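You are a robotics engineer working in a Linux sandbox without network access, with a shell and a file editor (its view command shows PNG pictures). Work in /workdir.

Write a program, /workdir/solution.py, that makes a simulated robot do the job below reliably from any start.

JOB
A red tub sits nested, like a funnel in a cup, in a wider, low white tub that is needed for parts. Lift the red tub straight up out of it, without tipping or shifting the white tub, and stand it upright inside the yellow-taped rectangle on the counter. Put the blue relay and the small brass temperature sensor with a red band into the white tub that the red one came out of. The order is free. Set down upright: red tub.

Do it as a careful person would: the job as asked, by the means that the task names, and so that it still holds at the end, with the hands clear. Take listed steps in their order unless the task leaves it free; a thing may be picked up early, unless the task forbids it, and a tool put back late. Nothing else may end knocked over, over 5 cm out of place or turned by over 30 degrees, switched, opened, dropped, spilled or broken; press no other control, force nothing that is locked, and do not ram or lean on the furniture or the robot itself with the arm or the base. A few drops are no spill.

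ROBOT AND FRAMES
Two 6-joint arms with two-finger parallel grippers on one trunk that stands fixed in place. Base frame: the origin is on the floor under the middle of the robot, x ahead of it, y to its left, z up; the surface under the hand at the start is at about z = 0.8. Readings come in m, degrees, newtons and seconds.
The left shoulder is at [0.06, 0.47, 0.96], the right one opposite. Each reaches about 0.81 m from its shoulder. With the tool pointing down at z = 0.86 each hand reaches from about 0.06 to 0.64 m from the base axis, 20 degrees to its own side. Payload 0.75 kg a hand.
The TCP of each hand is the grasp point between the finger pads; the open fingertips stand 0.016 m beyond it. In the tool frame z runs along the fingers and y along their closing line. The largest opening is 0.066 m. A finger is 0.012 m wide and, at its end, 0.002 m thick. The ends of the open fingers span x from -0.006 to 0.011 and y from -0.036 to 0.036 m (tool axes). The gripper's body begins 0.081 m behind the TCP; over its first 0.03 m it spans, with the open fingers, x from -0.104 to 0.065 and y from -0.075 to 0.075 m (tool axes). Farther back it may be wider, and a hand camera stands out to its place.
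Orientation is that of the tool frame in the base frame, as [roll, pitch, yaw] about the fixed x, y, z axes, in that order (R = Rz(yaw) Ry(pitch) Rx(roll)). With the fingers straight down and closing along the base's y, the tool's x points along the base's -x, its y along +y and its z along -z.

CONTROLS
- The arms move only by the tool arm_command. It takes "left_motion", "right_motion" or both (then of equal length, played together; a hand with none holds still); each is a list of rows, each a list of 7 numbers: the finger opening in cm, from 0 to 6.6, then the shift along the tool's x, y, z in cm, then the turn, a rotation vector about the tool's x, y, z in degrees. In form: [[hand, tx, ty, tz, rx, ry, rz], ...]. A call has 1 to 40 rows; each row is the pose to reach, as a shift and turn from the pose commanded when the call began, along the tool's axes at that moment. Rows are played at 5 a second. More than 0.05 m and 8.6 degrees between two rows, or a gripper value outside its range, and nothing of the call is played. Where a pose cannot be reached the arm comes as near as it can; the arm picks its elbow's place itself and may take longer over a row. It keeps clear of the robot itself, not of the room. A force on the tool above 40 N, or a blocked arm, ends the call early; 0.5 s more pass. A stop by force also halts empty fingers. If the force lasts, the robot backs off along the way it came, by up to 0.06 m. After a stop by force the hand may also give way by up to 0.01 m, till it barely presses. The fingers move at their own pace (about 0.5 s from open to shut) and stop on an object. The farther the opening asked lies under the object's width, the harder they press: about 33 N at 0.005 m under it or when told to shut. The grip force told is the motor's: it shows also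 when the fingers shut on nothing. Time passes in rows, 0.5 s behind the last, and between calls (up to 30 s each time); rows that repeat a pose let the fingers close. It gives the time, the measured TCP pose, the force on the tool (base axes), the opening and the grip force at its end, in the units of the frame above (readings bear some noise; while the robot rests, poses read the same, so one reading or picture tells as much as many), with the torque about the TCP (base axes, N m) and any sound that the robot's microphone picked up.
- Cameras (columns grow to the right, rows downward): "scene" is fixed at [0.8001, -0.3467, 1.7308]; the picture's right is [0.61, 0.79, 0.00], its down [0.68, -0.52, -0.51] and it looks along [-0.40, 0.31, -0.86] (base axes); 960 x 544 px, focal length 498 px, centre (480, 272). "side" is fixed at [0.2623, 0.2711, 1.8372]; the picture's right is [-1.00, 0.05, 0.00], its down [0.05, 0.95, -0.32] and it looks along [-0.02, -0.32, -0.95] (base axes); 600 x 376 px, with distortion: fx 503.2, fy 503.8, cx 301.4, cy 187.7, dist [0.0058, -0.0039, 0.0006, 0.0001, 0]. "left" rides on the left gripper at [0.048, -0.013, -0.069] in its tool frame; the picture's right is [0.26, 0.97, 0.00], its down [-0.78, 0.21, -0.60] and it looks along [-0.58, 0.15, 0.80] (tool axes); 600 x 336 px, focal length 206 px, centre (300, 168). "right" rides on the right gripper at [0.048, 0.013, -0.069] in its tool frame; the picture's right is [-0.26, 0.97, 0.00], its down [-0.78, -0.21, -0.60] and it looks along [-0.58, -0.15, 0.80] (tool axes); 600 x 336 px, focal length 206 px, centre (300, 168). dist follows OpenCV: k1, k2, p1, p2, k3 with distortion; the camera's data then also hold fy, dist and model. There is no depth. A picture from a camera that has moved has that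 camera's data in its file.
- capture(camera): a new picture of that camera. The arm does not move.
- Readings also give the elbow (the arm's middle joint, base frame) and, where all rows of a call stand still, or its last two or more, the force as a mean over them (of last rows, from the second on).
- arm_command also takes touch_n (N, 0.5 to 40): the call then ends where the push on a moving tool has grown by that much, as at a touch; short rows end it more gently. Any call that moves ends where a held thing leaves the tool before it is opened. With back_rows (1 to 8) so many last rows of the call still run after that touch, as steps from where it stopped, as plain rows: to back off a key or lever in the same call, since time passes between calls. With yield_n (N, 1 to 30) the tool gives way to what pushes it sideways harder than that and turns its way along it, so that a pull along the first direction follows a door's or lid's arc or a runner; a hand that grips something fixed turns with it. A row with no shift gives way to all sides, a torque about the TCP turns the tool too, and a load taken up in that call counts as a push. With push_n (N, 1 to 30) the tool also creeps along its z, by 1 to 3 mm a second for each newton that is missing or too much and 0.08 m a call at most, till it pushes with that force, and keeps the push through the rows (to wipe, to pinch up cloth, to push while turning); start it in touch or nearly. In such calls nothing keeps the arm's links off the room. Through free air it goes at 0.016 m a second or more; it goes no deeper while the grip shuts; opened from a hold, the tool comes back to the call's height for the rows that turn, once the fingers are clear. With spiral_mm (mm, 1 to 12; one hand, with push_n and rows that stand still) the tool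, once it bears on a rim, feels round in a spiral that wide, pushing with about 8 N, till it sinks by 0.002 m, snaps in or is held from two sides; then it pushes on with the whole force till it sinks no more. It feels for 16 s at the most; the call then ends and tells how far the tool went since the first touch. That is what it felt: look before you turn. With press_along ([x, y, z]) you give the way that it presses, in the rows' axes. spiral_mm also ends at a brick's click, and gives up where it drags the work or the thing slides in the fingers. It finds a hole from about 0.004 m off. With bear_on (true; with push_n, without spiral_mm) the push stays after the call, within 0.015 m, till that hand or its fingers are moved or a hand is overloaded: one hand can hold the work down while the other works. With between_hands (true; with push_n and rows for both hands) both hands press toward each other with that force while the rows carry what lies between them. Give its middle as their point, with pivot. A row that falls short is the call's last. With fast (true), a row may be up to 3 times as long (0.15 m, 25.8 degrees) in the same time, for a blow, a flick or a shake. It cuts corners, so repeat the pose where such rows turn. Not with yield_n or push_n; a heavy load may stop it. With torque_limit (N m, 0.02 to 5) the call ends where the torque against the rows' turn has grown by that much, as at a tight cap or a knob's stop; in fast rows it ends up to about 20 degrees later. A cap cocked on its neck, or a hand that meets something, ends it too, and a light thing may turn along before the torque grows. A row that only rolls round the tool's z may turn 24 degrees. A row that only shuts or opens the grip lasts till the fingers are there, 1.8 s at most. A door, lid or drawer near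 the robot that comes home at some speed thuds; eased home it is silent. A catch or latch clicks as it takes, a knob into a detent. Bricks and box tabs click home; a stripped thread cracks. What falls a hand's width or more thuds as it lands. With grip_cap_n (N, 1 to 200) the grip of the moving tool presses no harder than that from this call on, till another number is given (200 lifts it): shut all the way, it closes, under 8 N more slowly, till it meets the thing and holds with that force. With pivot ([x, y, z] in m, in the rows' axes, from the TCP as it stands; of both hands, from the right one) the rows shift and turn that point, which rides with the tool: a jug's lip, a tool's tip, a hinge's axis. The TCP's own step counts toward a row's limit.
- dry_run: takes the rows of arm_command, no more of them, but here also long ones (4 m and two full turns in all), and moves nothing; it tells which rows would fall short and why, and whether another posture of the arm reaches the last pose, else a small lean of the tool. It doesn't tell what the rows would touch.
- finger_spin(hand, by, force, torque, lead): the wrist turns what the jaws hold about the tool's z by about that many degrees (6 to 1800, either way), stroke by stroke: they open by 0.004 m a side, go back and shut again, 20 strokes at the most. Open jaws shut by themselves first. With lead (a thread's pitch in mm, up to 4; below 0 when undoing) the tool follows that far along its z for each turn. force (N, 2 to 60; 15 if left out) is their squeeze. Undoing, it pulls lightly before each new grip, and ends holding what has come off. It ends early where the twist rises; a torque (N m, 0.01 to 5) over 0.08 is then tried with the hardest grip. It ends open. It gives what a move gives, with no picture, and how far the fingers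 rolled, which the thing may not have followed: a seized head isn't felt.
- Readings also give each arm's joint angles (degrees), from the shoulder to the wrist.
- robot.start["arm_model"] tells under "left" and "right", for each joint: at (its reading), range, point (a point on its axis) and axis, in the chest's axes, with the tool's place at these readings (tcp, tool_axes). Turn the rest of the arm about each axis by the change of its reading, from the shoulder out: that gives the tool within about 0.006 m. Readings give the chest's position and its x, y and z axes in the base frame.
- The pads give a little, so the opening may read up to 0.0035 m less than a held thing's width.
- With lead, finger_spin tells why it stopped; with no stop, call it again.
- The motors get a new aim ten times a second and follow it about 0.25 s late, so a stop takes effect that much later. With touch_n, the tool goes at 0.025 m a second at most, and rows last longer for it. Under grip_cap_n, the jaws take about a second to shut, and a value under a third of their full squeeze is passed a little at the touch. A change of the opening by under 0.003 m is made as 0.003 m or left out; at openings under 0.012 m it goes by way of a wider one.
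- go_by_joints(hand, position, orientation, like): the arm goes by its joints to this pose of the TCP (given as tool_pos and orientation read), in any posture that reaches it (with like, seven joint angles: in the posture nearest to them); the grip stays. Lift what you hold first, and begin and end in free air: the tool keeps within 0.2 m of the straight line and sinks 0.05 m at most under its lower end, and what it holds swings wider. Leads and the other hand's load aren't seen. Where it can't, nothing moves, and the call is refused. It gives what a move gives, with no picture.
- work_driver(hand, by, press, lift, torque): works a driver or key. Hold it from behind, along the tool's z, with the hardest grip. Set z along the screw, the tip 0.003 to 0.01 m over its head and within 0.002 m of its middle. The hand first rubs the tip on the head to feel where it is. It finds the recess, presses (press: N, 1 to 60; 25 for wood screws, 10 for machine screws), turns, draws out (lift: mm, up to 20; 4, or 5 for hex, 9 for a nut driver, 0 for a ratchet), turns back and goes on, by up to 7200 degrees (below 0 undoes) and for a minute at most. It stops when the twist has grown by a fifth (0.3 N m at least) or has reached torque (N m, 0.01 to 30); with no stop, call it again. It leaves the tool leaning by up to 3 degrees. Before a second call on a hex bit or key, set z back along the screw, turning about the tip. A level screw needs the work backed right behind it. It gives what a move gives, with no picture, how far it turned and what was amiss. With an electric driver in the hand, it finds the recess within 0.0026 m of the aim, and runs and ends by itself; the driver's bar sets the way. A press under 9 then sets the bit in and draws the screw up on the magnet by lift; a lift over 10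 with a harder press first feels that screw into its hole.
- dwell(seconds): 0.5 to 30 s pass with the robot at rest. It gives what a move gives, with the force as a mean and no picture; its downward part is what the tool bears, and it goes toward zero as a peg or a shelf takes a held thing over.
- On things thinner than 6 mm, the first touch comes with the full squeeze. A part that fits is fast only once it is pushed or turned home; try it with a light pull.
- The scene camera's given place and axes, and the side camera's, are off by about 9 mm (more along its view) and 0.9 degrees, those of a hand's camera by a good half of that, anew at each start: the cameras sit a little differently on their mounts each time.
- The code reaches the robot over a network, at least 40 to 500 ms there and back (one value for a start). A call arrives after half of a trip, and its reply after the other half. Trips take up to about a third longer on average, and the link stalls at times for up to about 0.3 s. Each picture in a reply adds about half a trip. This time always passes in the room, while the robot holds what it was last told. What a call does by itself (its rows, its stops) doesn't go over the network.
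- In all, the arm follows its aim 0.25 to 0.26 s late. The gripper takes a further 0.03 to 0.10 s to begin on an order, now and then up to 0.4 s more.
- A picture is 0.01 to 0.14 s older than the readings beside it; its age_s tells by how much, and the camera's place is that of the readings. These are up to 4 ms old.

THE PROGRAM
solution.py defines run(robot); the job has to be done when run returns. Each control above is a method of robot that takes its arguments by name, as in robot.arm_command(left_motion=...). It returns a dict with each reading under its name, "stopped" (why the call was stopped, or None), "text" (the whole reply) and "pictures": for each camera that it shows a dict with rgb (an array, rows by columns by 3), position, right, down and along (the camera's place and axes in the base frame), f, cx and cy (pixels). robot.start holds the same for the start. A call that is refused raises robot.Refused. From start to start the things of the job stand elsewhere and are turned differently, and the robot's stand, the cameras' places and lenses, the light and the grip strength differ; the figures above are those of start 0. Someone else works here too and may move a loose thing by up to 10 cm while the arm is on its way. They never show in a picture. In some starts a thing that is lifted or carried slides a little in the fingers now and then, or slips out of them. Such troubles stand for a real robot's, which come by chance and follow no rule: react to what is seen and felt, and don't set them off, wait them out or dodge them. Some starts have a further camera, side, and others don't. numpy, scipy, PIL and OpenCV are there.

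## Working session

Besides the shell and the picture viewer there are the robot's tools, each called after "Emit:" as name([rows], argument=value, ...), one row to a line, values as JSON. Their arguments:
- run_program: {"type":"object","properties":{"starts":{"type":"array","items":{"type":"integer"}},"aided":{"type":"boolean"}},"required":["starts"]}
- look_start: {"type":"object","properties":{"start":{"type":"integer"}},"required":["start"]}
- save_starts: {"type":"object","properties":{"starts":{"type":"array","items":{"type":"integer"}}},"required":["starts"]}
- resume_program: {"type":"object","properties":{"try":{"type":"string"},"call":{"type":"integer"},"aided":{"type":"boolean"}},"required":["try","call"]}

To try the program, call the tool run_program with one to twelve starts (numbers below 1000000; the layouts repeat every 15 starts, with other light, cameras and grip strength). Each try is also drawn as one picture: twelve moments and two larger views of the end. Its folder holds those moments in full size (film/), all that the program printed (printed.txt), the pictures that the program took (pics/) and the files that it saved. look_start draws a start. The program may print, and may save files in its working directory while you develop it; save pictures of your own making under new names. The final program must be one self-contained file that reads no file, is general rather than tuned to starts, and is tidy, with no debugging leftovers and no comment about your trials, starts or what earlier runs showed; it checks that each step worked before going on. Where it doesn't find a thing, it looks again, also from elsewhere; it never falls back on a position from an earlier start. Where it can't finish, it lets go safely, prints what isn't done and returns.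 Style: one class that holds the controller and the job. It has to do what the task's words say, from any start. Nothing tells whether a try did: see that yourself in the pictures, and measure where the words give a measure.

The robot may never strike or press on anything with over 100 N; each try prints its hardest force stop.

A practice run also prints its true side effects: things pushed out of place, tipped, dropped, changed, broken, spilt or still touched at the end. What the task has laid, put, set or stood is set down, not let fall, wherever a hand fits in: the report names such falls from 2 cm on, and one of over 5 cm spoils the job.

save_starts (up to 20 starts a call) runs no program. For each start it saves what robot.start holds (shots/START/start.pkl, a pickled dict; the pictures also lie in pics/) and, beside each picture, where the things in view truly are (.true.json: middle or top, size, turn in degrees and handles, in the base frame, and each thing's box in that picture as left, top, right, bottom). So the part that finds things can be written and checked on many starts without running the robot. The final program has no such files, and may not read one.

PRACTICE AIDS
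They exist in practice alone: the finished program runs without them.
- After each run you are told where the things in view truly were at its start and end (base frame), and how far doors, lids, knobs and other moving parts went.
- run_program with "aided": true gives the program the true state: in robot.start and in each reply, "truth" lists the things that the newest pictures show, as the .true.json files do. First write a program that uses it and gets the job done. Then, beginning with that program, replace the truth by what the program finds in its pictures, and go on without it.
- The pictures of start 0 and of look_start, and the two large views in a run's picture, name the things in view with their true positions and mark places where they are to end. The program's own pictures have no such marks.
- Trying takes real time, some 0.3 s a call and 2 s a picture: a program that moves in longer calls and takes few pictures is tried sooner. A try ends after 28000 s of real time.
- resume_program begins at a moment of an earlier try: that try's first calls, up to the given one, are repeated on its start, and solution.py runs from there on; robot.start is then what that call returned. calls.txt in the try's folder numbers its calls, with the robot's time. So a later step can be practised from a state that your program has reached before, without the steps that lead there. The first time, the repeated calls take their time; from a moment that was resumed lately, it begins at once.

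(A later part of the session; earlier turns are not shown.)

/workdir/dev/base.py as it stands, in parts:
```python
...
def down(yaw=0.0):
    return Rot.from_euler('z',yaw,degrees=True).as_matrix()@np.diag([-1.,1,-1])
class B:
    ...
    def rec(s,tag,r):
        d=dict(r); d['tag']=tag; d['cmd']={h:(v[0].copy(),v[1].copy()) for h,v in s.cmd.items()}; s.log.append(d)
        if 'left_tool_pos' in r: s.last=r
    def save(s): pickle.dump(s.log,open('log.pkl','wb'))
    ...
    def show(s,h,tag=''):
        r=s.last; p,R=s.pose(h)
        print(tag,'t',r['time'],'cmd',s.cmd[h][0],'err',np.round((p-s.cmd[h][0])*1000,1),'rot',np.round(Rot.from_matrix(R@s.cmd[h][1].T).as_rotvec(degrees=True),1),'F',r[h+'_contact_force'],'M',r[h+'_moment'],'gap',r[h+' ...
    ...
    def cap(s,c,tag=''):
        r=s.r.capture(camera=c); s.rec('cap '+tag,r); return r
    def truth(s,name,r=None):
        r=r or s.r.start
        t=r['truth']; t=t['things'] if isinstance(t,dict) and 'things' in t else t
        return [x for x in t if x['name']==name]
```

```bash
cd /workdir; ls runs/002_start4 runs/002_start4/pics | head -40; cat runs/002_start4/printed.txt | cut -c1-400 | head -90; head -5 runs/002_start4/calls.txt | cut -c1-300
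```

```text
runs/002_start4:
calls.txt
film
film.png
log.pkl
pics
printed.txt
solution.py

runs/002_start4/pics:
000_left.json
000_left.png
000_right.json
000_right.png
000_scene.json
000_scene.png
000_side.json
000_side.png
002_right.json
002_right.png
004_right.json
004_right.png
007_right.json
007_right.png
009_right.json
009_right.png
011_right.json
011_right.png
012_scene.json
012_scene.png
014_right.json
014_right.png
017_right.json
017_right.png
019_right.json
019_right.png
022_right.json
022_right.png
024_right.json
024_right.png
<class 'list'> [{'name': 'tub of nuts', 'centre': [0.4, -0.1, 0.846], 'size': [0.074, 0.072, 0.085], 'yaw': -90.0, 'tilt': 0, 'foot_top_z': [0.804, 0.889]}, {'name': 'packing area', 'top': [0.545, -0.26, 0.8], 'size': [0.25, 0.18], 'yaw': -90.0}, {'name': 'relay', 'centre': [0.364, 0.0, 0.813], 'size': [0.028, 0.037, 0.026], 'yaw': 31.0, 'tilt': 0, 'foot_top_z': [0.8, 0.826]}, {'name': 'plastic tu
null t 1.1 cmd [ 0.3882 -0.2434  1.0531] err [0.5 0.4 0. ] rot [ 0.1 -0.1 -0. ] F [7.8, 4.6, 5.1] M [-0.1, 0.38, 0.0] gap 0.0659 0.0 None
dict_keys(['stopped', 'text', 'time', 'left_tool_pos', 'left_orientation', 'left_contact_force', 'left_mean force', 'left_moment', 'left_finger_gap', 'left_grip_force', 'left_joint angles', 'left_elbow', 'right_tool_pos', 'right_orientation', 'right_contact_force', 'right_mean force', 'right_moment', 'right_finger_gap', 'right_grip_force', 'right_joint angles', 'right_elbow', "right joints allow a
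time: 1.1
left_tool_pos: [0.287, 0.0468, 1.0831]
left_orientation: [179.2, -0.3, 179.9]
left_contact_force: [3.5, -7.0, 6.2]
left_mean force: [4.11, -7.17, 5.42]
left_moment: [0.27, 0.24, -0.03]
left_finger_gap: 0.0659
left_grip_force: 0.1
left_joint angles: [61.8, 28.8, 0.0, 44.0, 0.0, 108.0, 61.6]
left_elbow: [0.153, 0.297, 1.1938]
right_tool_pos: [0.3887, -0.243, 1.0531]
right_orientation: [-179.6, -0.4, -179.9]
right_contact_force: [7.8, 4.6, 5.1]
right_mean force: [7.34, 4.51, 5.64]
right_moment: [-0.1, 0.38, 0.0]
right_finger_gap: 0.0659
right_grip_force: 0.0
right_joint angles: [34.6, 8.1, 0.0, 81.0, -0.1, 91.4, 34.5]
right_elbow: [0.143, -0.4119, 1.249]
right joints allow a turn about the tool's z of: [140.0, -210.0]
chest position: [0.0001, -0.0, 0.9601]
chest axes: [[1.0, 0.0, 0.0], [0.0, 1.0, 0.0], [0.0, 0.0, 1.0]]
dict_keys([])
dict_keys(['stopped', 'text', 'taken', 'truth', 'pictures'])
taken
over t 3.5 cmd [ 0.4   -0.136  1.1  ] err [ 0.8 -0.5  1.5] rot [ 0.1 -0.3 -0.2] F [-19.4, -20.0, -16.6] M [0.24, -0.33, -0.02] gap 0.0659 0.1 None
over t 5.6 cmd [ 0.4   -0.136  1.02 ] err [  2.6   1.  -11.6] rot [-1.2  1.  -0.2] F [18.9, 19.5, 6.1] M [-0.34, 0.23, -0.03] gap 0.0659 0.1 None
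over t 7.8 cmd [ 0.4   -0.136  0.96 ] err [ 1.3 -0.5 -5.9] rot [-0.7  0.5 -0.2] F [12.8, 12.9, 3.5] M [-0.33, 0.27, 0.01] gap 0.0659 0.1 None
over t 9.5 cmd [ 0.4   -0.136  0.93 ] err [2.1 0.  6.4] rot [ 0.2 -0.5 -0.2] F [3.8, 4.5, 5.8] M [-0.32, 0.23, -0.03] gap 0.0659 0.0 None
over t 13.0 cmd [ 0.4   -0.136  0.98 ] err [  0.3  -1.3 -15.5] rot [-1.3  1.1 -0.2] F [-2.2, -2.8, -8.7] M [0.24, -0.2, -0.07] gap 0.0659 0.1 None
over t 17.2 cmd [ 0.4   -0.136  0.98 ] err [  0.3  -0.9 -13.6] rot [-1.3  0.9 -0. ] F [10.0, 8.9, -1.3] M [-0.16, 0.2, 0.08] gap 0.0659 0.0 None
area t 20.2 cmd [ 0.54 -0.26  1.  ] err [-1.9 -1.1  4. ] rot [-0.   0.1  0. ] F [-11.8, -3.9, -1.4] M [-0.25, 0.31, -0.03] gap 0.0659 0.1 None
area t 22.5 cmd [ 0.54 -0.26  0.9 ] err [ 0.7  1.4 10.5] rot [ 0.3 -0.5  0.1] F [5.0, 1.3, 6.2] M [-0.23, 0.36, 0.0] gap 0.03 0.0 None
area t 24.4 cmd [ 0.54 -0.26  0.85] err [1.2 1.7 7.5] rot [ 0.4 -0.8  0.1] F [5.3, 3.4, 6.1] M [-0.21, 0.33, 0.03] gap 0.0 26.0 None
dn t 26.9 cmd [ 0.54  -0.26   0.845] err [1.9 2.2 8.2] rot [ 0.5 -0.8  0.1] F [4.9, 3.1, 5.4] M [-0.24, 0.35, 0.0] gap 0.0 25.3 None
dn t 28.3 cmd [ 0.54  -0.26   0.842] err [1.4 1.9 7.8] rot [ 0.4 -0.7  0.1] F [4.2, 1.4, 6.9] M [-0.21, 0.37, 0.0] gap 0.0 25.5 None
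dn t 29.8 cmd [ 0.54  -0.26   0.839] err [1.6 1.8 8. ] rot [ 0.4 -0.8  0.1] F [4.1, 2.2, 6.5] M [-0.19, 0.35, 0.03] gap 0.0 25.4 None
dn t 31.2 cmd [ 0.54  -0.26   0.836] err [1.8 2.  7.2] rot [ 0.4 -0.8  0.1] F [4.9, 2.5, 5.3] M [-0.19, 0.37, 0.02] gap 0.0 25.5 None
dn t 32.7 cmd [ 0.54  -0.26   0.833] err [2.1 2.2 6.9] rot [ 0.4 -0.8  0.1] F [5.6, 2.3, 5.5] M [-0.21, 0.37, 0.02] gap 0.0 26.2 None
dn t 34.1 cmd [ 0.54 -0.26  0.83] err [1.8 2.  7.5] rot [ 0.4 -0.8  0.1] F [5.1, 2.5, 5.0] M [-0.21, 0.39, 0.02] gap 0.0 25.8 None
dn t 35.6 cmd [ 0.54  -0.26   0.827] err [1.8 1.9 7.1] rot [ 0.4 -0.7  0.1] F [3.2, 1.3, 5.6] M [-0.23, 0.35, 0.02] gap 0.0 25.9 None
dn t 37.0 cmd [ 0.54  -0.26   0.824] err [2.  2.3 7.8] rot [ 0.4 -0.8  0.1] F [4.7, 2.7, 5.8] M [-0.22, 0.34, 0.04] gap 0.0 25.9 None
dn t 38.5 cmd [ 0.54  -0.26   0.821] err [2.6 2.3 7.9] rot [ 0.4 -0.8  0.1] F [6.1, 2.2, 6.0] M [-0.23, 0.33, 0.0] gap 0.0 25.3 None
dn t 39.9 cmd [ 0.54  -0.26   0.818] err [2.2 2.3 7. ] rot [ 0.4 -0.7  0.1] F [-1.2, -0.7, 4.6] M [-0.14, 0.18, 0.02] gap 0.0 26.2 None
dn t 41.3 cmd [ 0.54  -0.26   0.815] err [2.  2.1 6.1] rot [ 0.3 -0.6  0.1] F [-2.3, -1.5, 4.9] M [-0.17, 0.36, 0.0] gap 0.0 25.9 None
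dn t 42.8 cmd [ 0.54  -0.26   0.812] err [1.8 2.  5. ] rot [ 0.2 -0.3  0.1] F [-9.0, -2.5, 6.5] M [-0.23, 0.39, 0.0] gap 0.0 25.5 None
dn t 44.2 cmd [ 0.54  -0.26   0.809] err [2.1 2.2 7.9] rot [ 0.3 -0.4  0.1] F [-2.5, -1.3, 8.0] M [-0.25, 0.46, -0.01] gap 0.0 25.4 None
dn t 45.7 cmd [ 0.54  -0.26   0.806] err [ 2.2  2.3 10.8] rot [ 0.3 -0.6  0.2] F [1.2, 0.2, 11.3] M [-0.28, 0.55, 0.02] gap 0.0 26.2 None
dn t 47.1 cmd [ 0.54  -0.26   0.803] err [ 2.4  2.3 13.7] rot [ 0.4 -0.6  0.2] F [3.4, 1.5, 16.5] M [-0.31, 0.71, 0.05] gap 0.0 25.9 None
dn t 48.5 cmd [ 0.54 -0.26  0.8 ] err [ 2.5  2.3 16.6] rot [ 0.4 -0.7  0.2] F [2.9, 1.0, 21.1] M [-0.34, 0.8, 0.01] gap 0.0 25.9 None
dn t 50.0 cmd [ 0.54  -0.26   0.797] err [ 2.5  2.2 19.5] rot [ 0.4 -0.8  0.2] F [2.4, 1.3, 23.6] M [-0.47, 0.91, 0.03] gap 0.0 25.9 None
dn t 51.4 cmd [ 0.54  -0.26   0.794] err [ 2.5  2.2 22.5] rot [ 0.6 -1.1  0.2] F [0.9, 0.4, 27.2] M [-0.43, 0.92, 0.05] gap 0.0 25.6 None
dn t 52.9 cmd [ 0.54  -0.26   0.791] err [ 2.6  2.2 25.5] rot [ 0.6 -1.1  0.2] F [-1.4, -0.7, 30.4] M [-0.45, 1.01, 0.02] gap 0.0 25.9 None
up t 55.5 cmd [ 0.54 -0.26  0.86] err [ -5.6  -1.9 -18.6] rot [-0.7  2.   0.2] F [-2.8, -0.6, -9.4] M [0.13, -0.43, 0.02] gap 0.0 25.9 None
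touch t 56.9 cmd [ 0.54 -0.26  0.79] err [-5.2 -1.7 51.5] rot [-0.6  1.9  0.1] F [-5.0, -2.6, -1.2] M [0.05, -0.4, 0.04] gap 0.0 25.7 stopped in row 2 (right hand): the force on the tool changed by as much as was asked; the commanded pose now lies on the row's line, as far along as the tool got
time: 56.9
left_tool_pos: [0.287, 0.0468, 1.083]
left_orientation: [179.2, -0.3, 179.9]
left_contact_force: [3.5, -6.2, 5.0]
left_moment: [0.24, 0.22, 0.01]
left_finger_gap: 0.0659
left_grip_force: 0.1
left_joint angles: [61.8, 28.8, 0.0, 44.0, 0.0, 108.0, 61.6]
left_elbow: [0.153, 0.297, 1.1938]
right_tool_pos: [0.5348, -0.2617, 0.8415]
right_orientation: [-179.4, -1.9, -179.9]
right_contact_force: [-5.0, -2.6, -1.2]
right_moment: [0.05, -0.4, 0.04]
right_finger_gap: 0.0
right_grip_force: 25.7
right_joint angles: [23.6, 41.6, 0.0, 68.5, 0.2, 71.8, 23.4]
right_elbow: [0.2831, -0.3719, 1.145]
right joints allow a turn about the tool's z of: [150.0, -190.0]
chest position: [-0.0, 0.0, 0.9601]
chest axes: [[1.0, 0.0, 0.0], [0.0, 1.0, 0.0], [0.0, 0.0, 1.0]]
stopped in row 2 (right hand): the force on the tool changed by as much as was asked; the commanded pose now lies on the row's line, as far along as the tool got
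null t 58.2 cmd [ 0.54 -0.26  0.79] err [-5.2 -1.7 51.5] rot [-0.6  1.9  0.1] F [-4.5, -1.6, -1.0] M [0.01, -0.43, -0.01] gap 0.0 25.9 None
up t 59.6 cmd [ 0.54 -0.26  0.84] err [-6.2 -2.  36.8] rot [-1.5  3.8  0.1] F [-0.3, -1.5, -8.1] M [0.09, -0.41, 0.02] gap 0.0 26.0 None
1 1.1 s arm_command
2 1.5 s capture
3 3.5 s arm_command
4 3.8 s capture
5 5.6 s arm_command
```

View /workdir/runs/002_start4/film.png

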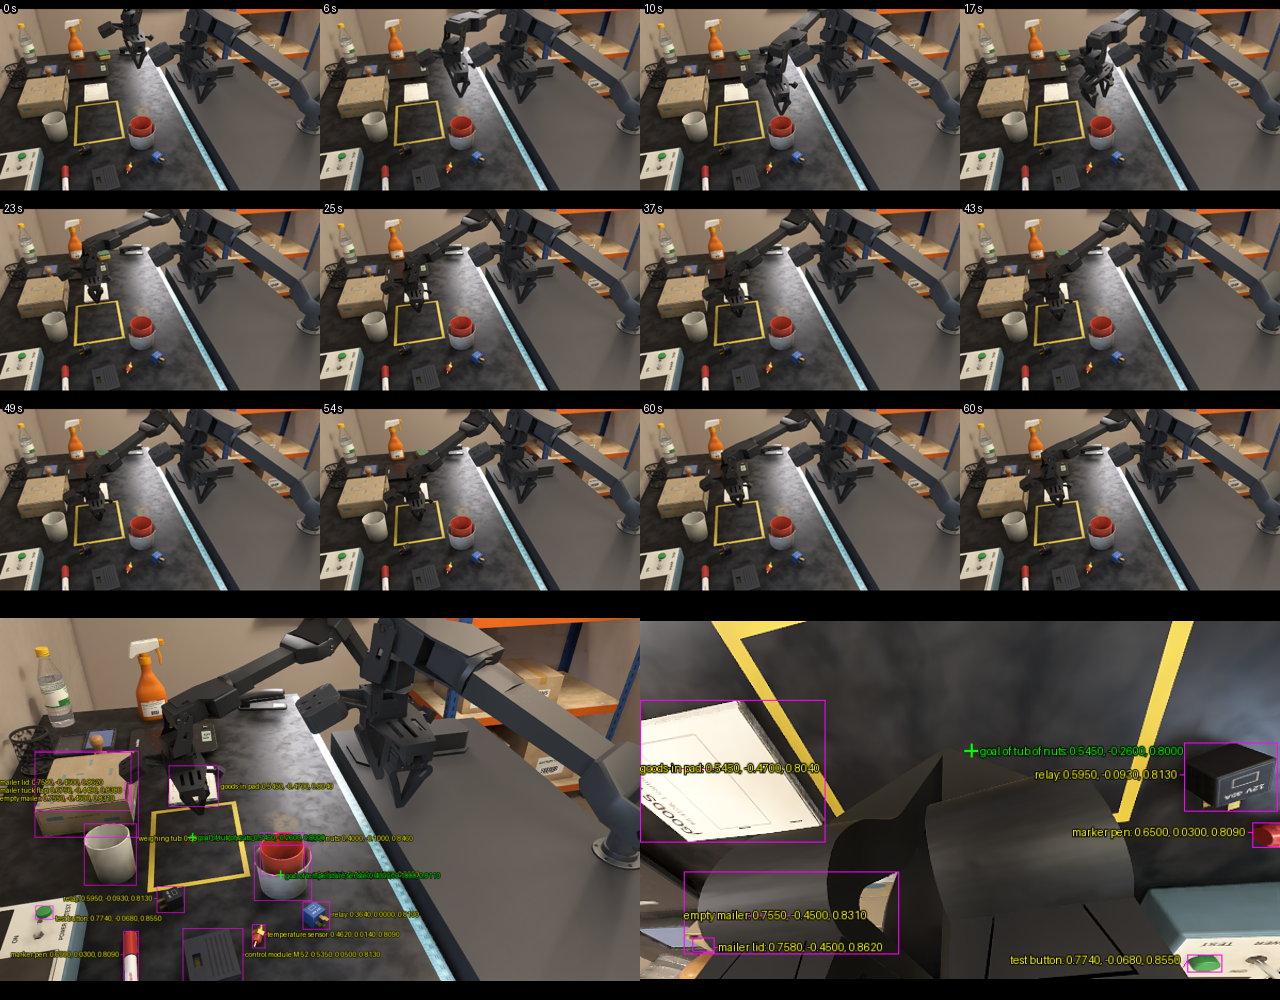

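```bash
cd /workdir; cat > dev/sheet.py <<'E'
import sys,glob,cv2,numpy as np,os
d=sys.argv[1]; pat=sys.argv[2]; a=int(sys.argv[3]) if len(sys.argv)>3 else 0; n=int(sys.argv[4]) if len(sys.argv)>4 else 12
fs=sorted(sum([glob.glob(f'{d}/pics/*{p}*.png') for p in pat.split(',')],[]))[a:a+n]
ims=[]
for f in fs:
    im=cv2.resize(cv2.imread(f),(600,336)); cv2.putText(im,os.path.basename(f)[:-4],(4,16),0,0.55,(0,255,0),1); ims.append(im)
while len(ims)%3: ims.append(np.zeros_like(ims[0]))
cv2.imwrite('pics/sheet.png',np.vstack([np.hstack(ims[i:i+3]) for i in range(0,len(ims),3)]))
E
python3 dev/sheet.py runs/002_start4 right 2 9
```

```text
(no output)
```

View /workdir/pics/sheet.png

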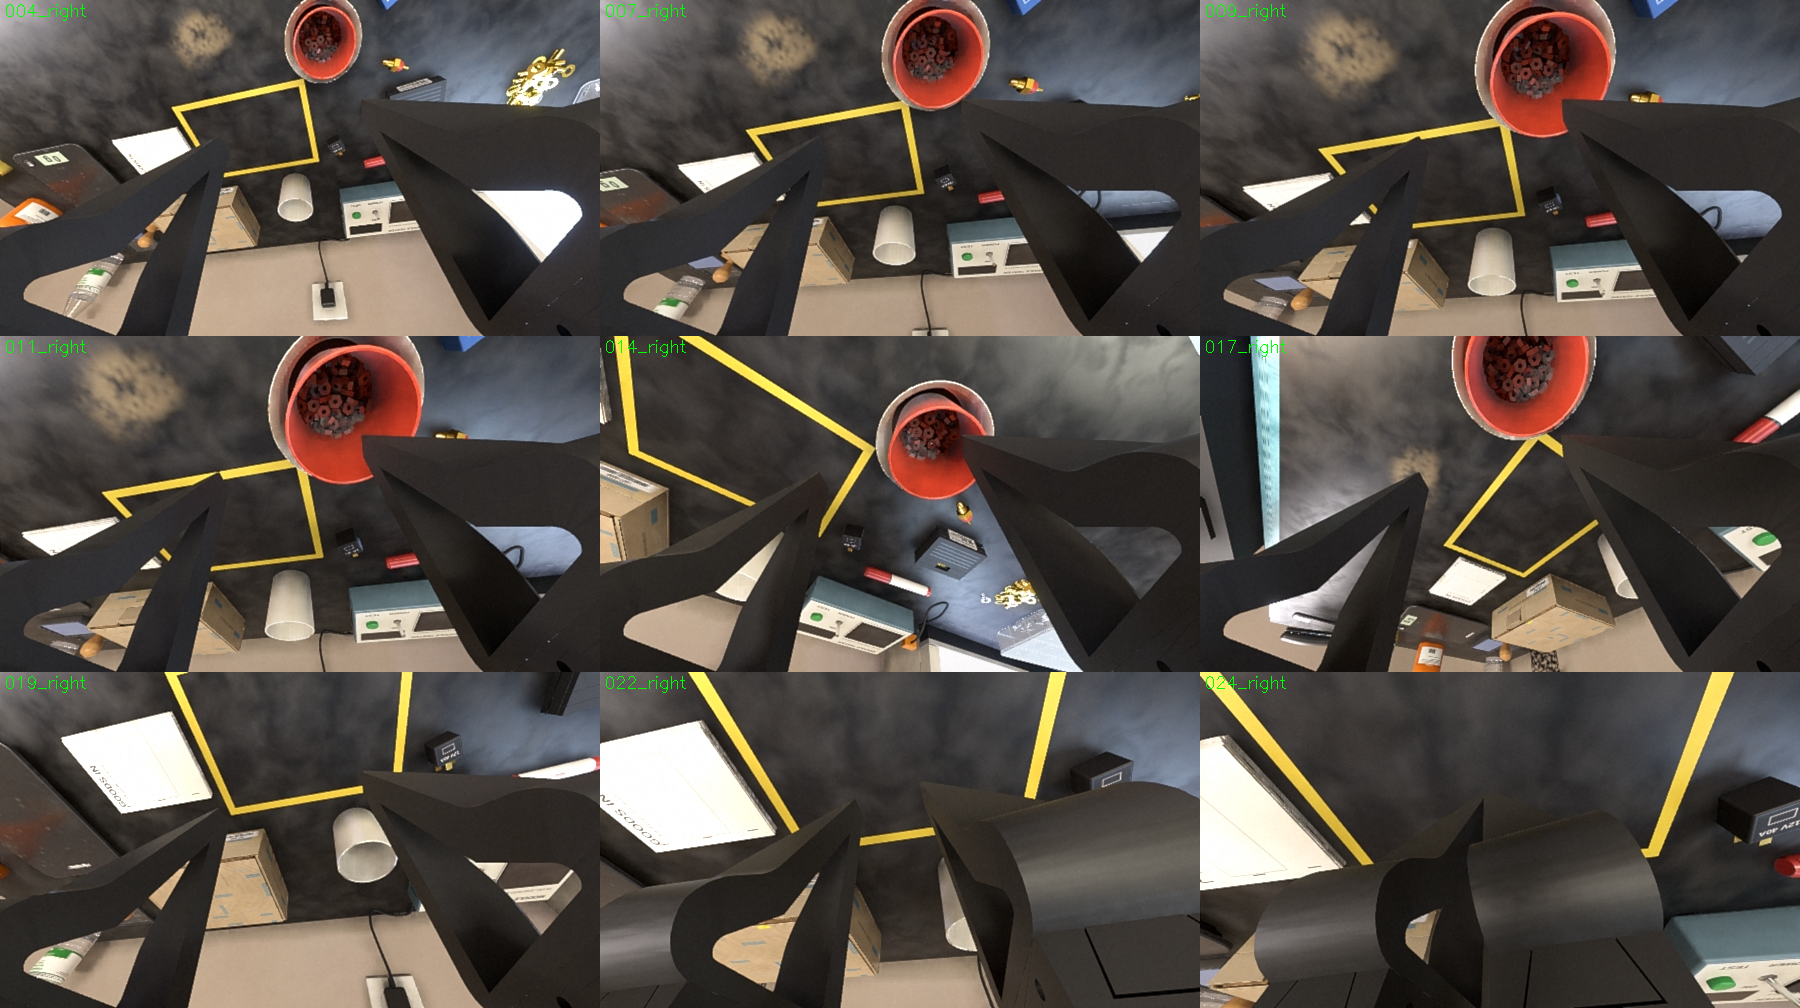

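```bash
cd /workdir; cat > dev/geo.py <<'E'
import numpy as np, cv2, pickle, json, glob
from scipy.spatial.transform import Rotation as Rot
from scipy.optimize import least_squares
from scipy.ndimage import map_coordinates
np.set_printoptions(precision=4,suppress=True,linewidth=200)
def cam(p):
    M=np.array([p['right'],p['down'],p['along']],float).T
    M=Rot.from_matrix(M).as_matrix()
    return dict(c=np.array(p['position'],float),M=M,f=np.array([p['f'],p.get('fy',p['f'])]),o=np.array([p['cx'],p['cy']])-0.5)
def proj(k,X):
    q=(np.asarray(X)-k['c'])@k['M']; return q[...,:2]/np.maximum(q[...,2:],1e-3)*k['f']+k['o']
def ray(k,uv):
    uv=np.asarray(uv,float); q=np.concatenate([(uv-k['o'])/k['f'],np.ones(uv.shape[:-1]+(1,))],-1); return q@k['M'].T
def onz(k,uv,z):
    d=ray(k,uv); return k['c']+d*((z-k['c'][2])/np.minimum(d[...,2:],-1e-3))
def moved(k,x):
    return dict(k,c=k['c']+x[:3],M=Rot.from_rotvec(x[3:6]).as_matrix()@k['M'])
def hsv(rgb): return cv2.cvtColor(rgb.astype(np.float32)/255,cv2.COLOR_RGB2HSV)
def yellow(rgb):
    h=hsv(rgb); return (h[...,0]>36)&(h[...,0]<68)&(h[...,1]>0.45)&(h[...,2]>0.45)
def red(rgb):
    h=hsv(rgb); return ((h[...,0]<18)|(h[...,0]>345))&(h[...,1]>0.55)&(h[...,2]>0.2)
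def samp(img,uv): return map_coordinates(img,[uv[...,1],uv[...,0]],order=1,mode='nearest')
def edge(img,uv,n,reach,mins):
    """falling edge along n"""
    t=np.arange(-reach,reach+.01,0.25)
    P=samp(img,uv[:,None]+t[None,:,None]*n[:,None])
    g=P[:,:-8]-P[:,8:]; tt=t[4:-4]
    i=g.argmax(1); gm=g.max(1)
    w=np.clip(g-0.6*gm[:,None],0,None)*(abs(tt[None]-tt[i][:,None])<2.1)
    s=(w*tt).sum(1)/(w.sum(1)+1e-9)
    H,W=img.shape
    ok=(gm>mins)&(i>0)&(i<len(tt)-1)&(uv[:,0]>3)&(uv[:,0]<W-4)&(uv[:,1]>3)&(uv[:,1]<H-4)
    return uv+s[:,None]*n,ok
def rect_pts(c,hx,hy,sgn,n=30):
    X=[];N=[]
    t=np.linspace(-1,1,n)
    for s in(-1,1):
        X+=[np.c_[np.full(n,s*hx),t*(hy-0.015),np.zeros(n)],np.c_[t*(hx-0.015),np.full(n,s*hy),np.zeros(n)]]
        N+=[np.tile([s*sgn,0,0],(n,1)),np.tile([0,s*sgn,0],(n,1))]
    return np.vstack(X)+c,np.vstack(N).astype(float)
def normals(k,X,N):
    T=np.cross([0,0,1.],N); t=proj(k,X+1e-4*T)-proj(k,X); n=np.c_[t[:,1],-t[:,0]]; n/=np.linalg.norm(n,axis=1)[:,None]+1e-12
    return n*np.sign(((proj(k,X+1e-4*N)-proj(k,X))*n).sum(1))[:,None]
DIM=np.array([0.096,0.131,0.084,0.119,0.0365])
def model(k,area,tub,dim):
    A,NA=rect_pts(area,dim[0],dim[1],1); B,NB=rect_pts(area,dim[2],dim[3],-1)
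    a=np.linspace(0,2*np.pi,72,endpoint=False); NC=np.c_[np.cos(a),np.sin(a),0*a]
    C=np.array([tub[0],tub[1],tub[2]])+dim[4]*NC
    return np.vstack([A,B,C]),np.vstack([NA,NB,NC]),np.r_[np.zeros(240),np.ones(72)]
def truepose(p,area,tub,x0=None,dim=DIM,draw=None):
    k=cam(p); rgb=p['rgb']; f=rgb.astype(np.float32)
    Y=(f[...,0]+f[...,1])/2-f[...,2]; Rd=f[...,0]-f[...,1]
    dy=cv2.distanceTransform((~yellow(rgb)).astype(np.uint8),cv2.DIST_L2,5)
    rm=red(rgb).astype(np.uint8); cs=cv2.findContours(rm,cv2.RETR_EXTERNAL,cv2.CHAIN_APPROX_NONE)[0]
    e=np.ones_like(rm)
    if cs: cv2.drawContours(e,[cv2.convexHull(max(cs,key=cv2.contourArea))],-1,0,1)
    dr=cv2.distanceTransform(e,cv2.DIST_L2,5)
    X,N,kind=model(k,area,tub,dim)
    vis=(kind==0)|(((k['c']-X)*N).sum(1)<0)
    H,W=Y.shape
    def r0(x):
        uv=proj(moved(k,x),X); d=np.where(kind==0,samp(dy,uv),samp(dr,uv)*1.5)
        ins=(uv[:,0]>0)&(uv[:,0]<W)&(uv[:,1]>0)&(uv[:,1]<H)
        return np.r_[np.where(ins,d,3)[vis],x[:3]/0.003,x[3:]/0.03]
    best=None
    rng=np.random.default_rng(0)
    for i in range(10):
        s=least_squares(r0,(np.zeros(6) if x0 is None else x0)+(i>0)*np.r_[0,0,0,rng.normal(0,0.04,3)],loss='cauchy',f_scale=3,x_scale=0.01,diff_step=None,max_nfev=30)
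        if best is None or s.cost<best.cost: best=s
    x=best.x
    for reach in(5,3.5,3):
        kk=moved(k,x); uv=proj(kk,X); n=normals(kk,X,N)
        e1,o1=edge(Y,uv,n,reach,35); e2,o2=edge(Rd,uv,n,reach,30)
        E=np.where(kind[:,None]==0,e1,e2); ok=np.where(kind==0,o1,o2)&vis
        def r1(x): return np.r_[((proj(moved(k,x),X[ok])-E[ok])*n[ok]).sum(1),x[:3]/0.05,x[3:]/0.3]
        s=least_squares(r1,x,loss='cauchy',f_scale=0.4,x_scale=0.01); x=s.x
    sd=np.sqrt(np.diag(np.linalg.inv(s.jac.T@s.jac)))*0.5
    if draw is not None:
        im=cv2.resize(rgb[...,::-1],None,fx=2,fy=2)
        for q,o in zip(proj(moved(k,x),X),ok): cv2.circle(im,tuple(np.clip(np.round(q*2+.5),-99,9999).astype(int).tolist()),1,(0,255,0) if o else (255,0,0),-1)
        cv2.imwrite(draw,im)
    return x,dict(n=(int(ok[kind==0].sum()),int(ok[kind==1].sum())),res=float(np.median(abs(s.fun[:-6]))),sd=sd,E=E,ok=ok,nn=n)
def things(s):
    th={}
    for f in glob.glob(f'/workdir/shots/{s}/pics/*.true.json'):
        for t in json.load(open(f))['things']: th.setdefault(t['name'],[]).append(t)
    tub=th['tub of nuts'][0]['centre']
    out={n:v[0] for n,v in th.items()}
    out['relay']=[t for t in th['relay'] if not(abs(t['centre'][0]-tub[0]-0.195)<0.003 and abs(t['yaw']+70)<2)][0]
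    return out
E
cat > dev/c1.py <<'E'
import sys; sys.path.insert(0,'dev')
from geo import *
data=[]
for s in range(12):
    d=pickle.load(open(f'shots/{s}/start.pkl','rb')); th=things(s)
    area=np.array(th['packing area']['top']); tub=np.array(th['tub of nuts']['centre'][:2]+[0.889])
    for c in('scene',):
        x,i=truepose(d['pictures'][c],area,tub)
        print(s,c,np.round(x[:3]*1000,1),np.round(np.degrees(x[3:]),2),i['n'],round(i['res'],2))
        data.append((cam(d['pictures'][c]),area,tub,x,i))
def r(v):
    out=[]
    for j,(k,area,tub,x,i) in enumerate(data):
        X,N,kind=model(k,area,tub,v[:5]); ok=i['ok']; xx=v[5+6*j:11+6*j]
        out+=[((proj(moved(k,xx),X[ok])-i['E'][ok])*i['nn'][ok]).sum(1),xx[:3]/0.03]
    return np.concatenate(out)
s=least_squares(r,np.concatenate([DIM]+[d[3] for d in data]),loss='cauchy',f_scale=0.4,x_scale=0.01)
print(s.x[:5],np.median(abs(s.fun)))
v=s.x[5:].reshape(-1,6); print(np.c_[v[:,:3]*1000,np.degrees(v[:,3:])].round(1))
E
time python3 dev/c1.py
```

```text
0 scene [64.5 14.  24.3] [-1.58  2.8  -0.12] (240, 6) 0.28
1 scene [-34.3 -25.   75.5] [-0.65 -0.99 -0.25] (240, 6) 0.06
2 scene [-37.  -14.3 -45.2] [ 1.99 -3.3  -1.3 ] (179, 37) 0.47
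3 scene [-6.9 44.  73.2] [ 0.55 -0.6  -0.1 ] (240, 10) 0.08
4 scene [ 5.  48.  43.4] [-0.35  0.93  0.63] (239, 8) 0.11
5 scene [ 3.3 24.8 51.8] [ 1.32 -1.05  0.21] (240, 6) 0.18
6 scene [-3.9 -7.6 69.6] [-1.37 -0.76  0.25] (240, 6) 0.07
7 scene [14.2 -5.6 57.1] [-0.8   0.52  1.17] (240, 6) 0.09
8 scene [-15.2 -14.1  50.1] [-0.99 -0.01 -0.37] (240, 5) 0.09
9 scene [ 14.1 -11.   35.5] [-1.53  0.09  0.23] (240, 5) 0.37
10 scene [-11.8 -47.5  62. ] [-1.26  0.25 -0.8 ] (240, 5) 0.13
11 scene [-24.9  37.8  46.1] [ 0.69 -0.29  0.1 ] (230, 11) 0.1
[0.0906 0.1256 0.0796 0.1144 0.0359] 0.10585598963635001
[[  7.2   5.7  -2.1  -1.    0.1  -0.4]
 [ -1.8  -1.8  10.6   0.3  -0.4   0. ]
 [  0.2  -0.  -11.    0.1  -1.2  -0.1]
 [  3.6   8.9  16.7  -0.3  -0.6  -0.2]
 [  7.8   9.5  -2.5  -1.    0.9   0.6]
 [ -3.2  -7.5  -4.6   0.5  -1.1   0.3]
 [ 14.2   7.1  -7.2  -0.1  -0.3   0.4]
 [  2.2  -0.5   4.    0.6   0.2   1. ]
 [  1.   -0.8  -2.8   0.1   0.5  -0.2]
 [ -4.2   3.1  -9.   -0.5  -0.3  -0.1]
 [  4.9  -5.4   4.   -0.6   0.5  -0.6]
 [ -1.6   4.5  -8.7  -0.1  -0.1  -0.2]]
real	0m10.116s
user	0m10.447s
sys	0m0.313s
```

```bash
cd /workdir; sed -i 's/^DIM=.*/DIM=np.array([0.0903,0.1253,0.0797,0.1147,0.0365])/' dev/geo.py; cat > dev/c2.py <<'E'
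import sys; sys.path.insert(0,'dev')
from geo import *
def report(tag,p,rd,c,area,tub,draw=None):
    x,i=truepose(p,area,tub,draw=draw)
    k=cam(p); tcp=np.array(rd[c+'_tool_pos'])
    et=k['c']+x[:3]+Rot.from_rotvec(x[3:]).apply(tcp-k['c'])-tcp
    print(tag,c,tcp,'cam',np.round(x[:3]*1000,1),'tcp',np.round(et*1000,1),'rot',np.round(np.degrees(x[3:]),2),i['n'],round(i['res'],2),'sd',np.round(i['sd'][:3]*1000,1),np.round(np.degrees(i['sd'][3:]),1))
if len(sys.argv)==1:
  for s in range(20):
    d=pickle.load(open(f'shots/{s}/start.pkl','rb')); th=things(s)
    area=np.array(th['packing area']['top']); tub=np.array(th['tub of nuts']['centre'][:2]+[0.889])
    report(s,d['pictures']['right'],d,'right',area,tub)
else:
  for run in sys.argv[1:]:
    L=pickle.load(open(run+'/log.pkl','rb'))
    th={t['name']:t for t in L[0]['truth']}
    area=np.array(th['packing area']['top']); tub=np.array(th['tub of nuts']['centre'][:2]+[0.889])
    for j,e in enumerate(L):
        if 'time' in e: rd=e
        for c in('left','right'):
            if c in e['pictures']: report(j,e['pictures'][c],rd,c,area,tub,draw=f'pics/d{j}{c}.png')
E
python3 dev/c2.py; python3 dev/c2.py runs/002_start4
```

```text
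0 right [ 0.3092 -0.1736  1.1076] cam [-9.2  3.6  6. ] tcp [-9.   9.2  5.3] rot [1.5  0.52 4.51] (204, 29) 0.19 sd [0.9 1.4 1.5] [0.2 0.2 0.1]
1 right [ 0.2863 -0.2088  1.1248] cam [ 4.7  4.8 -8.7] tcp [ 8.9 -0.6 -4.3] rot [-3.19 -4.01 -1.83] (240, 21) 0.23 sd [1.2 1.6 1.4] [0.2 0.2 0.1]
2 right [ 0.2997 -0.1876  1.0888] cam [ 7.9  1.4 -5.9] tcp [ 6.6 -2.  -6.1] rot [-3.05  1.2   0.46] (240, 13) 0.34 sd [1.2 1.7 1.3] [0.2 0.2 0.2]
3 right [ 0.318  -0.1555  1.082 ] cam [ 1.1 -5.3 -8.6] tcp [ -2.8  -6.9 -10.8] rot [ 2.05  2.09 -5.13] (236, 39) 0.29 sd [1.1 1.4 1.2] [0.2 0.1 0.1]
4 right [ 0.3882 -0.2434  1.0531] cam [ 2.7  7.2 -2.7] tcp [ 5.7  8.6 -0.8] rot [-1.44 -1.86  3.66] (209, 36) 0.32 sd [0.7 1.9 0.6] [0.3 0.1 0.1]
5 right [ 0.3415 -0.2429  1.104 ] cam [-2.   2.6  1.5] tcp [-0.9  8.5  1.4] rot [ 4.39 -0.81  0.71] (240, 25) 0.42 sd [1.4 3.8 1.6] [0.4 0.3 0.2]
6 right [ 0.2705 -0.2292  1.1446] cam [  9.9  -1.7 -10.7] tcp [  9.3  -2.4 -10.9] rot [-2.6   1.01  2.92] (240, 27) 0.33 sd [1.1 1.7 1.5] [0.2 0.2 0.1]
7 right [ 0.2997 -0.19    1.0836] cam [   0.2 -209.2 -353.2] tcp [   2.1 -127.3 -297. ] rot [88.14 -2.82  1.13] (116, 0) 0.08 sd [ 25.  182.2   0.3] [0.2 6.8 7. ]
8 right [ 0.319  -0.1528  1.0524] cam [-3.  -0.  -4.9] tcp [ 0.9 -2.8 -1.4] rot [-4.55 -2.65  3.07] (210, 27) 0.32 sd [1.1 1.2 1.4] [0.2 0.2 0.2]
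9 right [ 0.3159 -0.1593  1.0527] cam [-5.8  3.5 -3.2] tcp [-4.6  2.  -2. ] rot [-1.77 -0.87  0.75] (226, 24) 0.29 sd [1.3 1.2 1.3] [0.2 0.2 0.2]
10 right [ 0.3373 -0.2479  1.0801] cam [ 9.3 -3.5 -5.4] tcp [ 9.2 -8.1 -4.5] rot [-1.83 -0.5  -2.84] (204, 31) 0.22 sd [0.9 2.  0.7] [0.3 0.2 0.1]
11 right [ 0.3385 -0.2459  1.054 ] cam [ 3.3 -3.5  9.3] tcp [-0.2 -2.9  6.9] rot [ 1.95  2.42 -2.16] (233, 20) 0.34 sd [0.7 1.3 1. ] [0.1 0.1 0.1]
12 right [ 0.3155 -0.1615  1.1104] cam [ 2.   7.3 -9.6] tcp [ 3.9  4.6 -7.6] rot [-1.98 -1.67 -0.4 ] (215, 35) 0.51 sd [1.  1.2 1.4] [0.2 0.2 0.1]
13 right [ 0.297  -0.1932  1.1121] cam [  7.7  14.6 -10.6] tcp [ 9.9  9.6 -7.9] rot [-1.98 -2.52 -3.04] (240, 12) 0.32 sd [1.4 1.9 1.6] [0.2 0.2 0.2]
14 right [ 0.4249 -0.3822  1.0533] cam [ -3.1 -18.  -76. ] tcp [  6.9 -21.4 -66.6] rot [-3.72 -8.78  0.77] (120, 0) 0.11 sd [ 1.   3.3 10. ] [0.5 1.1 0.2]
15 right [ 0.376  -0.2539  1.0786] cam [  0.    4.  -10.9] tcp [  1.7   7.9 -10.4] rot [ 0.41 -0.73  3.92] (240, 40) 0.43 sd [0.8 2.  0.7] [0.3 0.2 0.1]
16 right [ 0.3539 -0.2226  1.079 ] cam [ 6.1 11.8 -2.7] tcp [9.  6.1 0.7] rot [-3.8  -2.75 -1.38] (240, 0) 0.43 sd [1.5 4.4 2. ] [0.4 0.2 0.3]
17 right [ 0.2995 -0.1883  1.0945] cam [5.4 0.4 4.1] tcp [ 3.9 -4.   4.1] rot [-3.37  1.11 -0.44] (240, 13) 0.34 sd [1.2 2.  1.6] [0.2 0.2 0.2]
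18 right [ 0.3228 -0.1448  1.0522] cam [7.6 3.5 2.7] tcp [4.4 0.3 1.3] rot [ 0.96  1.49 -5.48] (232, 34) 0.3 sd [1.1 1.3 1.2] [0.2 0.1 0.1]
19 right [ 0.3481 -0.2323  1.053 ] cam [-6.6  6.7 -8.7] tcp [-4.8  7.5 -7.5] rot [-2.04 -0.83  3.77] (221, 41) 0.38 sd [0.8 1.8 0.8] [0.2 0.2 0.1]
0 left [0.287  0.0467 1.0831] cam [-3343.3 -3910.1  3628.7] tcp [-3366.9 -3843.   3683.8] rot [53.47 -9.69 34.76] (77, 31) 0.24 sd [321.4 711.  379.4] [5.1 4.1 3. ]
0 right [ 0.3882 -0.2434  1.0531] cam [ 2.7  7.2 -2.7] tcp [ 5.7  8.6 -0.8] rot [-1.44 -1.86  3.66] (209, 36) 0.32 sd [0.7 1.9 0.6] [0.3 0.1 0.1]
2 right [ 0.3887 -0.243   1.0531] cam [ 2.7  6.2 -2.4] tcp [ 5.7  7.8 -0.5] rot [-1.36 -1.84  3.71] (211, 36) 0.29 sd [0.8 2.  0.6] [0.3 0.1 0.1]
4 right [ 0.4008 -0.1365  1.1015] cam [ 1.5  6.7 -6.9] tcp [ 4.7  8.1 -4.8] rot [-1.12 -2.15  3.17] (208, 53) 0.28 sd [0.6 0.7 0.8] [0.1 0.1 0.1]
6 right [ 0.4026 -0.135   1.0084] cam [ 2.5  4.2 -3.9] tcp [ 5.7  6.4 -2. ] rot [-0.83 -1.98  3.76] (192, 54) 0.22 sd [0.3 0.4 0.4] [0.1 0.1 0.1]
8 right [ 0.4013 -0.1365  0.9541] cam [ 3.2  3.3 -2.8] tcp [ 6.4  6.  -1. ] rot [-0.76 -1.88  4.07] (187, 45) 0.23 sd [0.2 0.2 0.3] [0.1 0.1 0.1]
10 right [ 0.4021 -0.136   0.9364] cam [ 3.2  3.2 -2.4] tcp [ 6.3  6.  -0.6] rot [-0.74 -1.91  4.18] (182, 44) 0.22 sd [0.2 0.2 0.2] [0.1 0.1 0. ]
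13 right [ 0.4003 -0.1373  0.9645] cam [ 2.7  7.7 -1.8] tcp [ 2.5  9.7 -1.2] rot [-0.75 -1.24  3.99] (192, 37) 0.22 sd [0.3 0.4 0.3] [0.1 0.1 0.1]
15 right [ 0.4003 -0.1369  0.9664] cam [ 0.6  0.2 -3.2] tcp [ 6.5  0.7 -1.2] rot [-1.16 -2.29  4.03] (179, 47) 0.31 sd [0.4 0.2 0.3] [0.1 0.1 0.1]
17 right [ 0.5381 -0.2611  1.004 ] cam [ 4.2  1.2 -0.2] tcp [6.3 3.5 1. ] rot [-0.71 -1.18  3.69] (154, 0) 0.24 sd [2.2 2.7 0.5] [0.5 0.4 0.2]
19 right [ 0.5407 -0.2586  0.9105] cam [ 2.6  1.1 -0.4] tcp [5.1 3.9 1. ] rot [-0.7  -1.46  4.15] (119, 0) 0.2 sd [0.8 1.8 0.3] [0.4 0.2 0.1]
21 right [ 0.5412 -0.2583  0.8575] cam [ 0.   0.8 -0.5] tcp [2.5 4.  0.9] rot [-0.58 -1.42  4.41] (96, 0) 0.07 sd [25.   1.   0.1] [0.2 0.1 0.1]
42 right [ 0.5426 -0.2578  0.8165] cam [1.9 1.7 0. ] tcp [4.4 4.9 1.4] rot [-0.8  -1.42  4.63] (68, 0) 0.08 sd [0.6 0.7 0.1] [0.2 0.1 0.1]/workdir/dev/geo.py:63: RuntimeWarning: overflow encountered in multiply
  uv=proj(moved(k,x),X); d=np.where(kind==0,samp(dy,uv),samp(dr,uv)*1.5)
```

```bash
cd /workdir; cat >> dev/base.py <<'E'
    def smooth(s,h,p,R=None,gap=0.066,speed=0.12,tag='',hold=1,**kw):
        p0,R0=s.cmd[h]; p=np.array(p,float); R=R0 if R is None else R
        d=R0.T@(p-p0); w=Rot.from_matrix(R0.T@R).as_rotvec(degrees=True)
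        n=int(min(39,max(2,np.ceil(np.linalg.norm(d)/(speed*0.2)*1.57)+1,np.ceil(np.linalg.norm(w)/7.5*1.57))))
        u=[0.5-0.5*np.cos(np.pi*min(k/n,1)) for k in range(1,n+1+hold)]
        rows=[[gap*100,*(d*100*t),*(w*t)] for t in u]
        r=s.r.arm_command(**{h+'_motion':[[float(x) for x in q] for q in rows]},**kw)
        s.cmd[h]=(p,R); s.rec('move '+tag,r); s.show(h,tag); return r
def lean(yaw,tilt,az=None):
    az=yaw if az is None else az
    a=np.radians(az); return Rot.from_rotvec(np.radians(tilt)*np.array([np.sin(a),-np.cos(a),0])).as_matrix()@down(yaw)
E
cat > dev/e2.py <<'E'
def run(robot):
    b=B(robot)
    try:
        tub=np.array(b.truth('tub of nuts')[0]['centre']); x,y=tub[:2]
        b.smooth('left',[0.3,0.35,1.1],down(0))
        h='right'
        b.smooth(h,[0.5,-0.4,1.12],lean(-15,65))
        for g in (0.066,0.045,0.025):
            b.smooth(h,b.cmd[h][0],gap=g,hold=3); b.cap(h,'sil')
        for p,R in [([x-0.02,y-0.16,1.08],down(0)),([x+0.04,y-0.12,1.12],down(0)),([x-0.05,y-0.05,0.98],down(0)),([x-0.03,y-0.15,0.96],down(35)),([x-0.05,y+0.02,0.97],down(-35)),([x-0.05,y-0.1,1.0],lean(10,20)),([x+0.03,y-0.25,0.98],down(75))]:
            b.smooth(h,p,R); b.cap(h,'cal')
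        p=np.array([x-0.04,y-0.15,0.87]); b.smooth(h,p+[0,0,0.1],down(15)); b.smooth(h,p,speed=0.05); b.cap(h,'cal')
        for ax in range(3):
            for d in (3,3,3,3,-3,-3,-3,-3):
                p=p+np.eye(3)[ax]*d*0.001*(2.5 if ax==2 else 1); b.smooth(h,p,tag='step')
        b.smooth(h,p+[0,0,0.15]); b.smooth(h,[0.3,-0.5,1.1],down(0))
        h='left'
        b.smooth(h,[0.5,0.1,1.15],lean(-35,65))
        for g in (0.066,0.045,0.025):
            b.smooth(h,b.cmd[h][0],gap=g,hold=3); b.cap(h,'sil')
        for p,R in [([0.38,0.0,1.06],down(-50)),([0.38,0.0,0.98],down(-70)),([0.42,-0.05,1.02],lean(-55,22)),([0.45,0.06,1.0],down(-80)),([0.3,-0.02,1.0],down(-25))]:
            b.smooth(h,p,R); b.cap(h,'cal')
    finally: b.save()
E
cat dev/base.py dev/e2.py > solution.py
```

```text
(no output)
```

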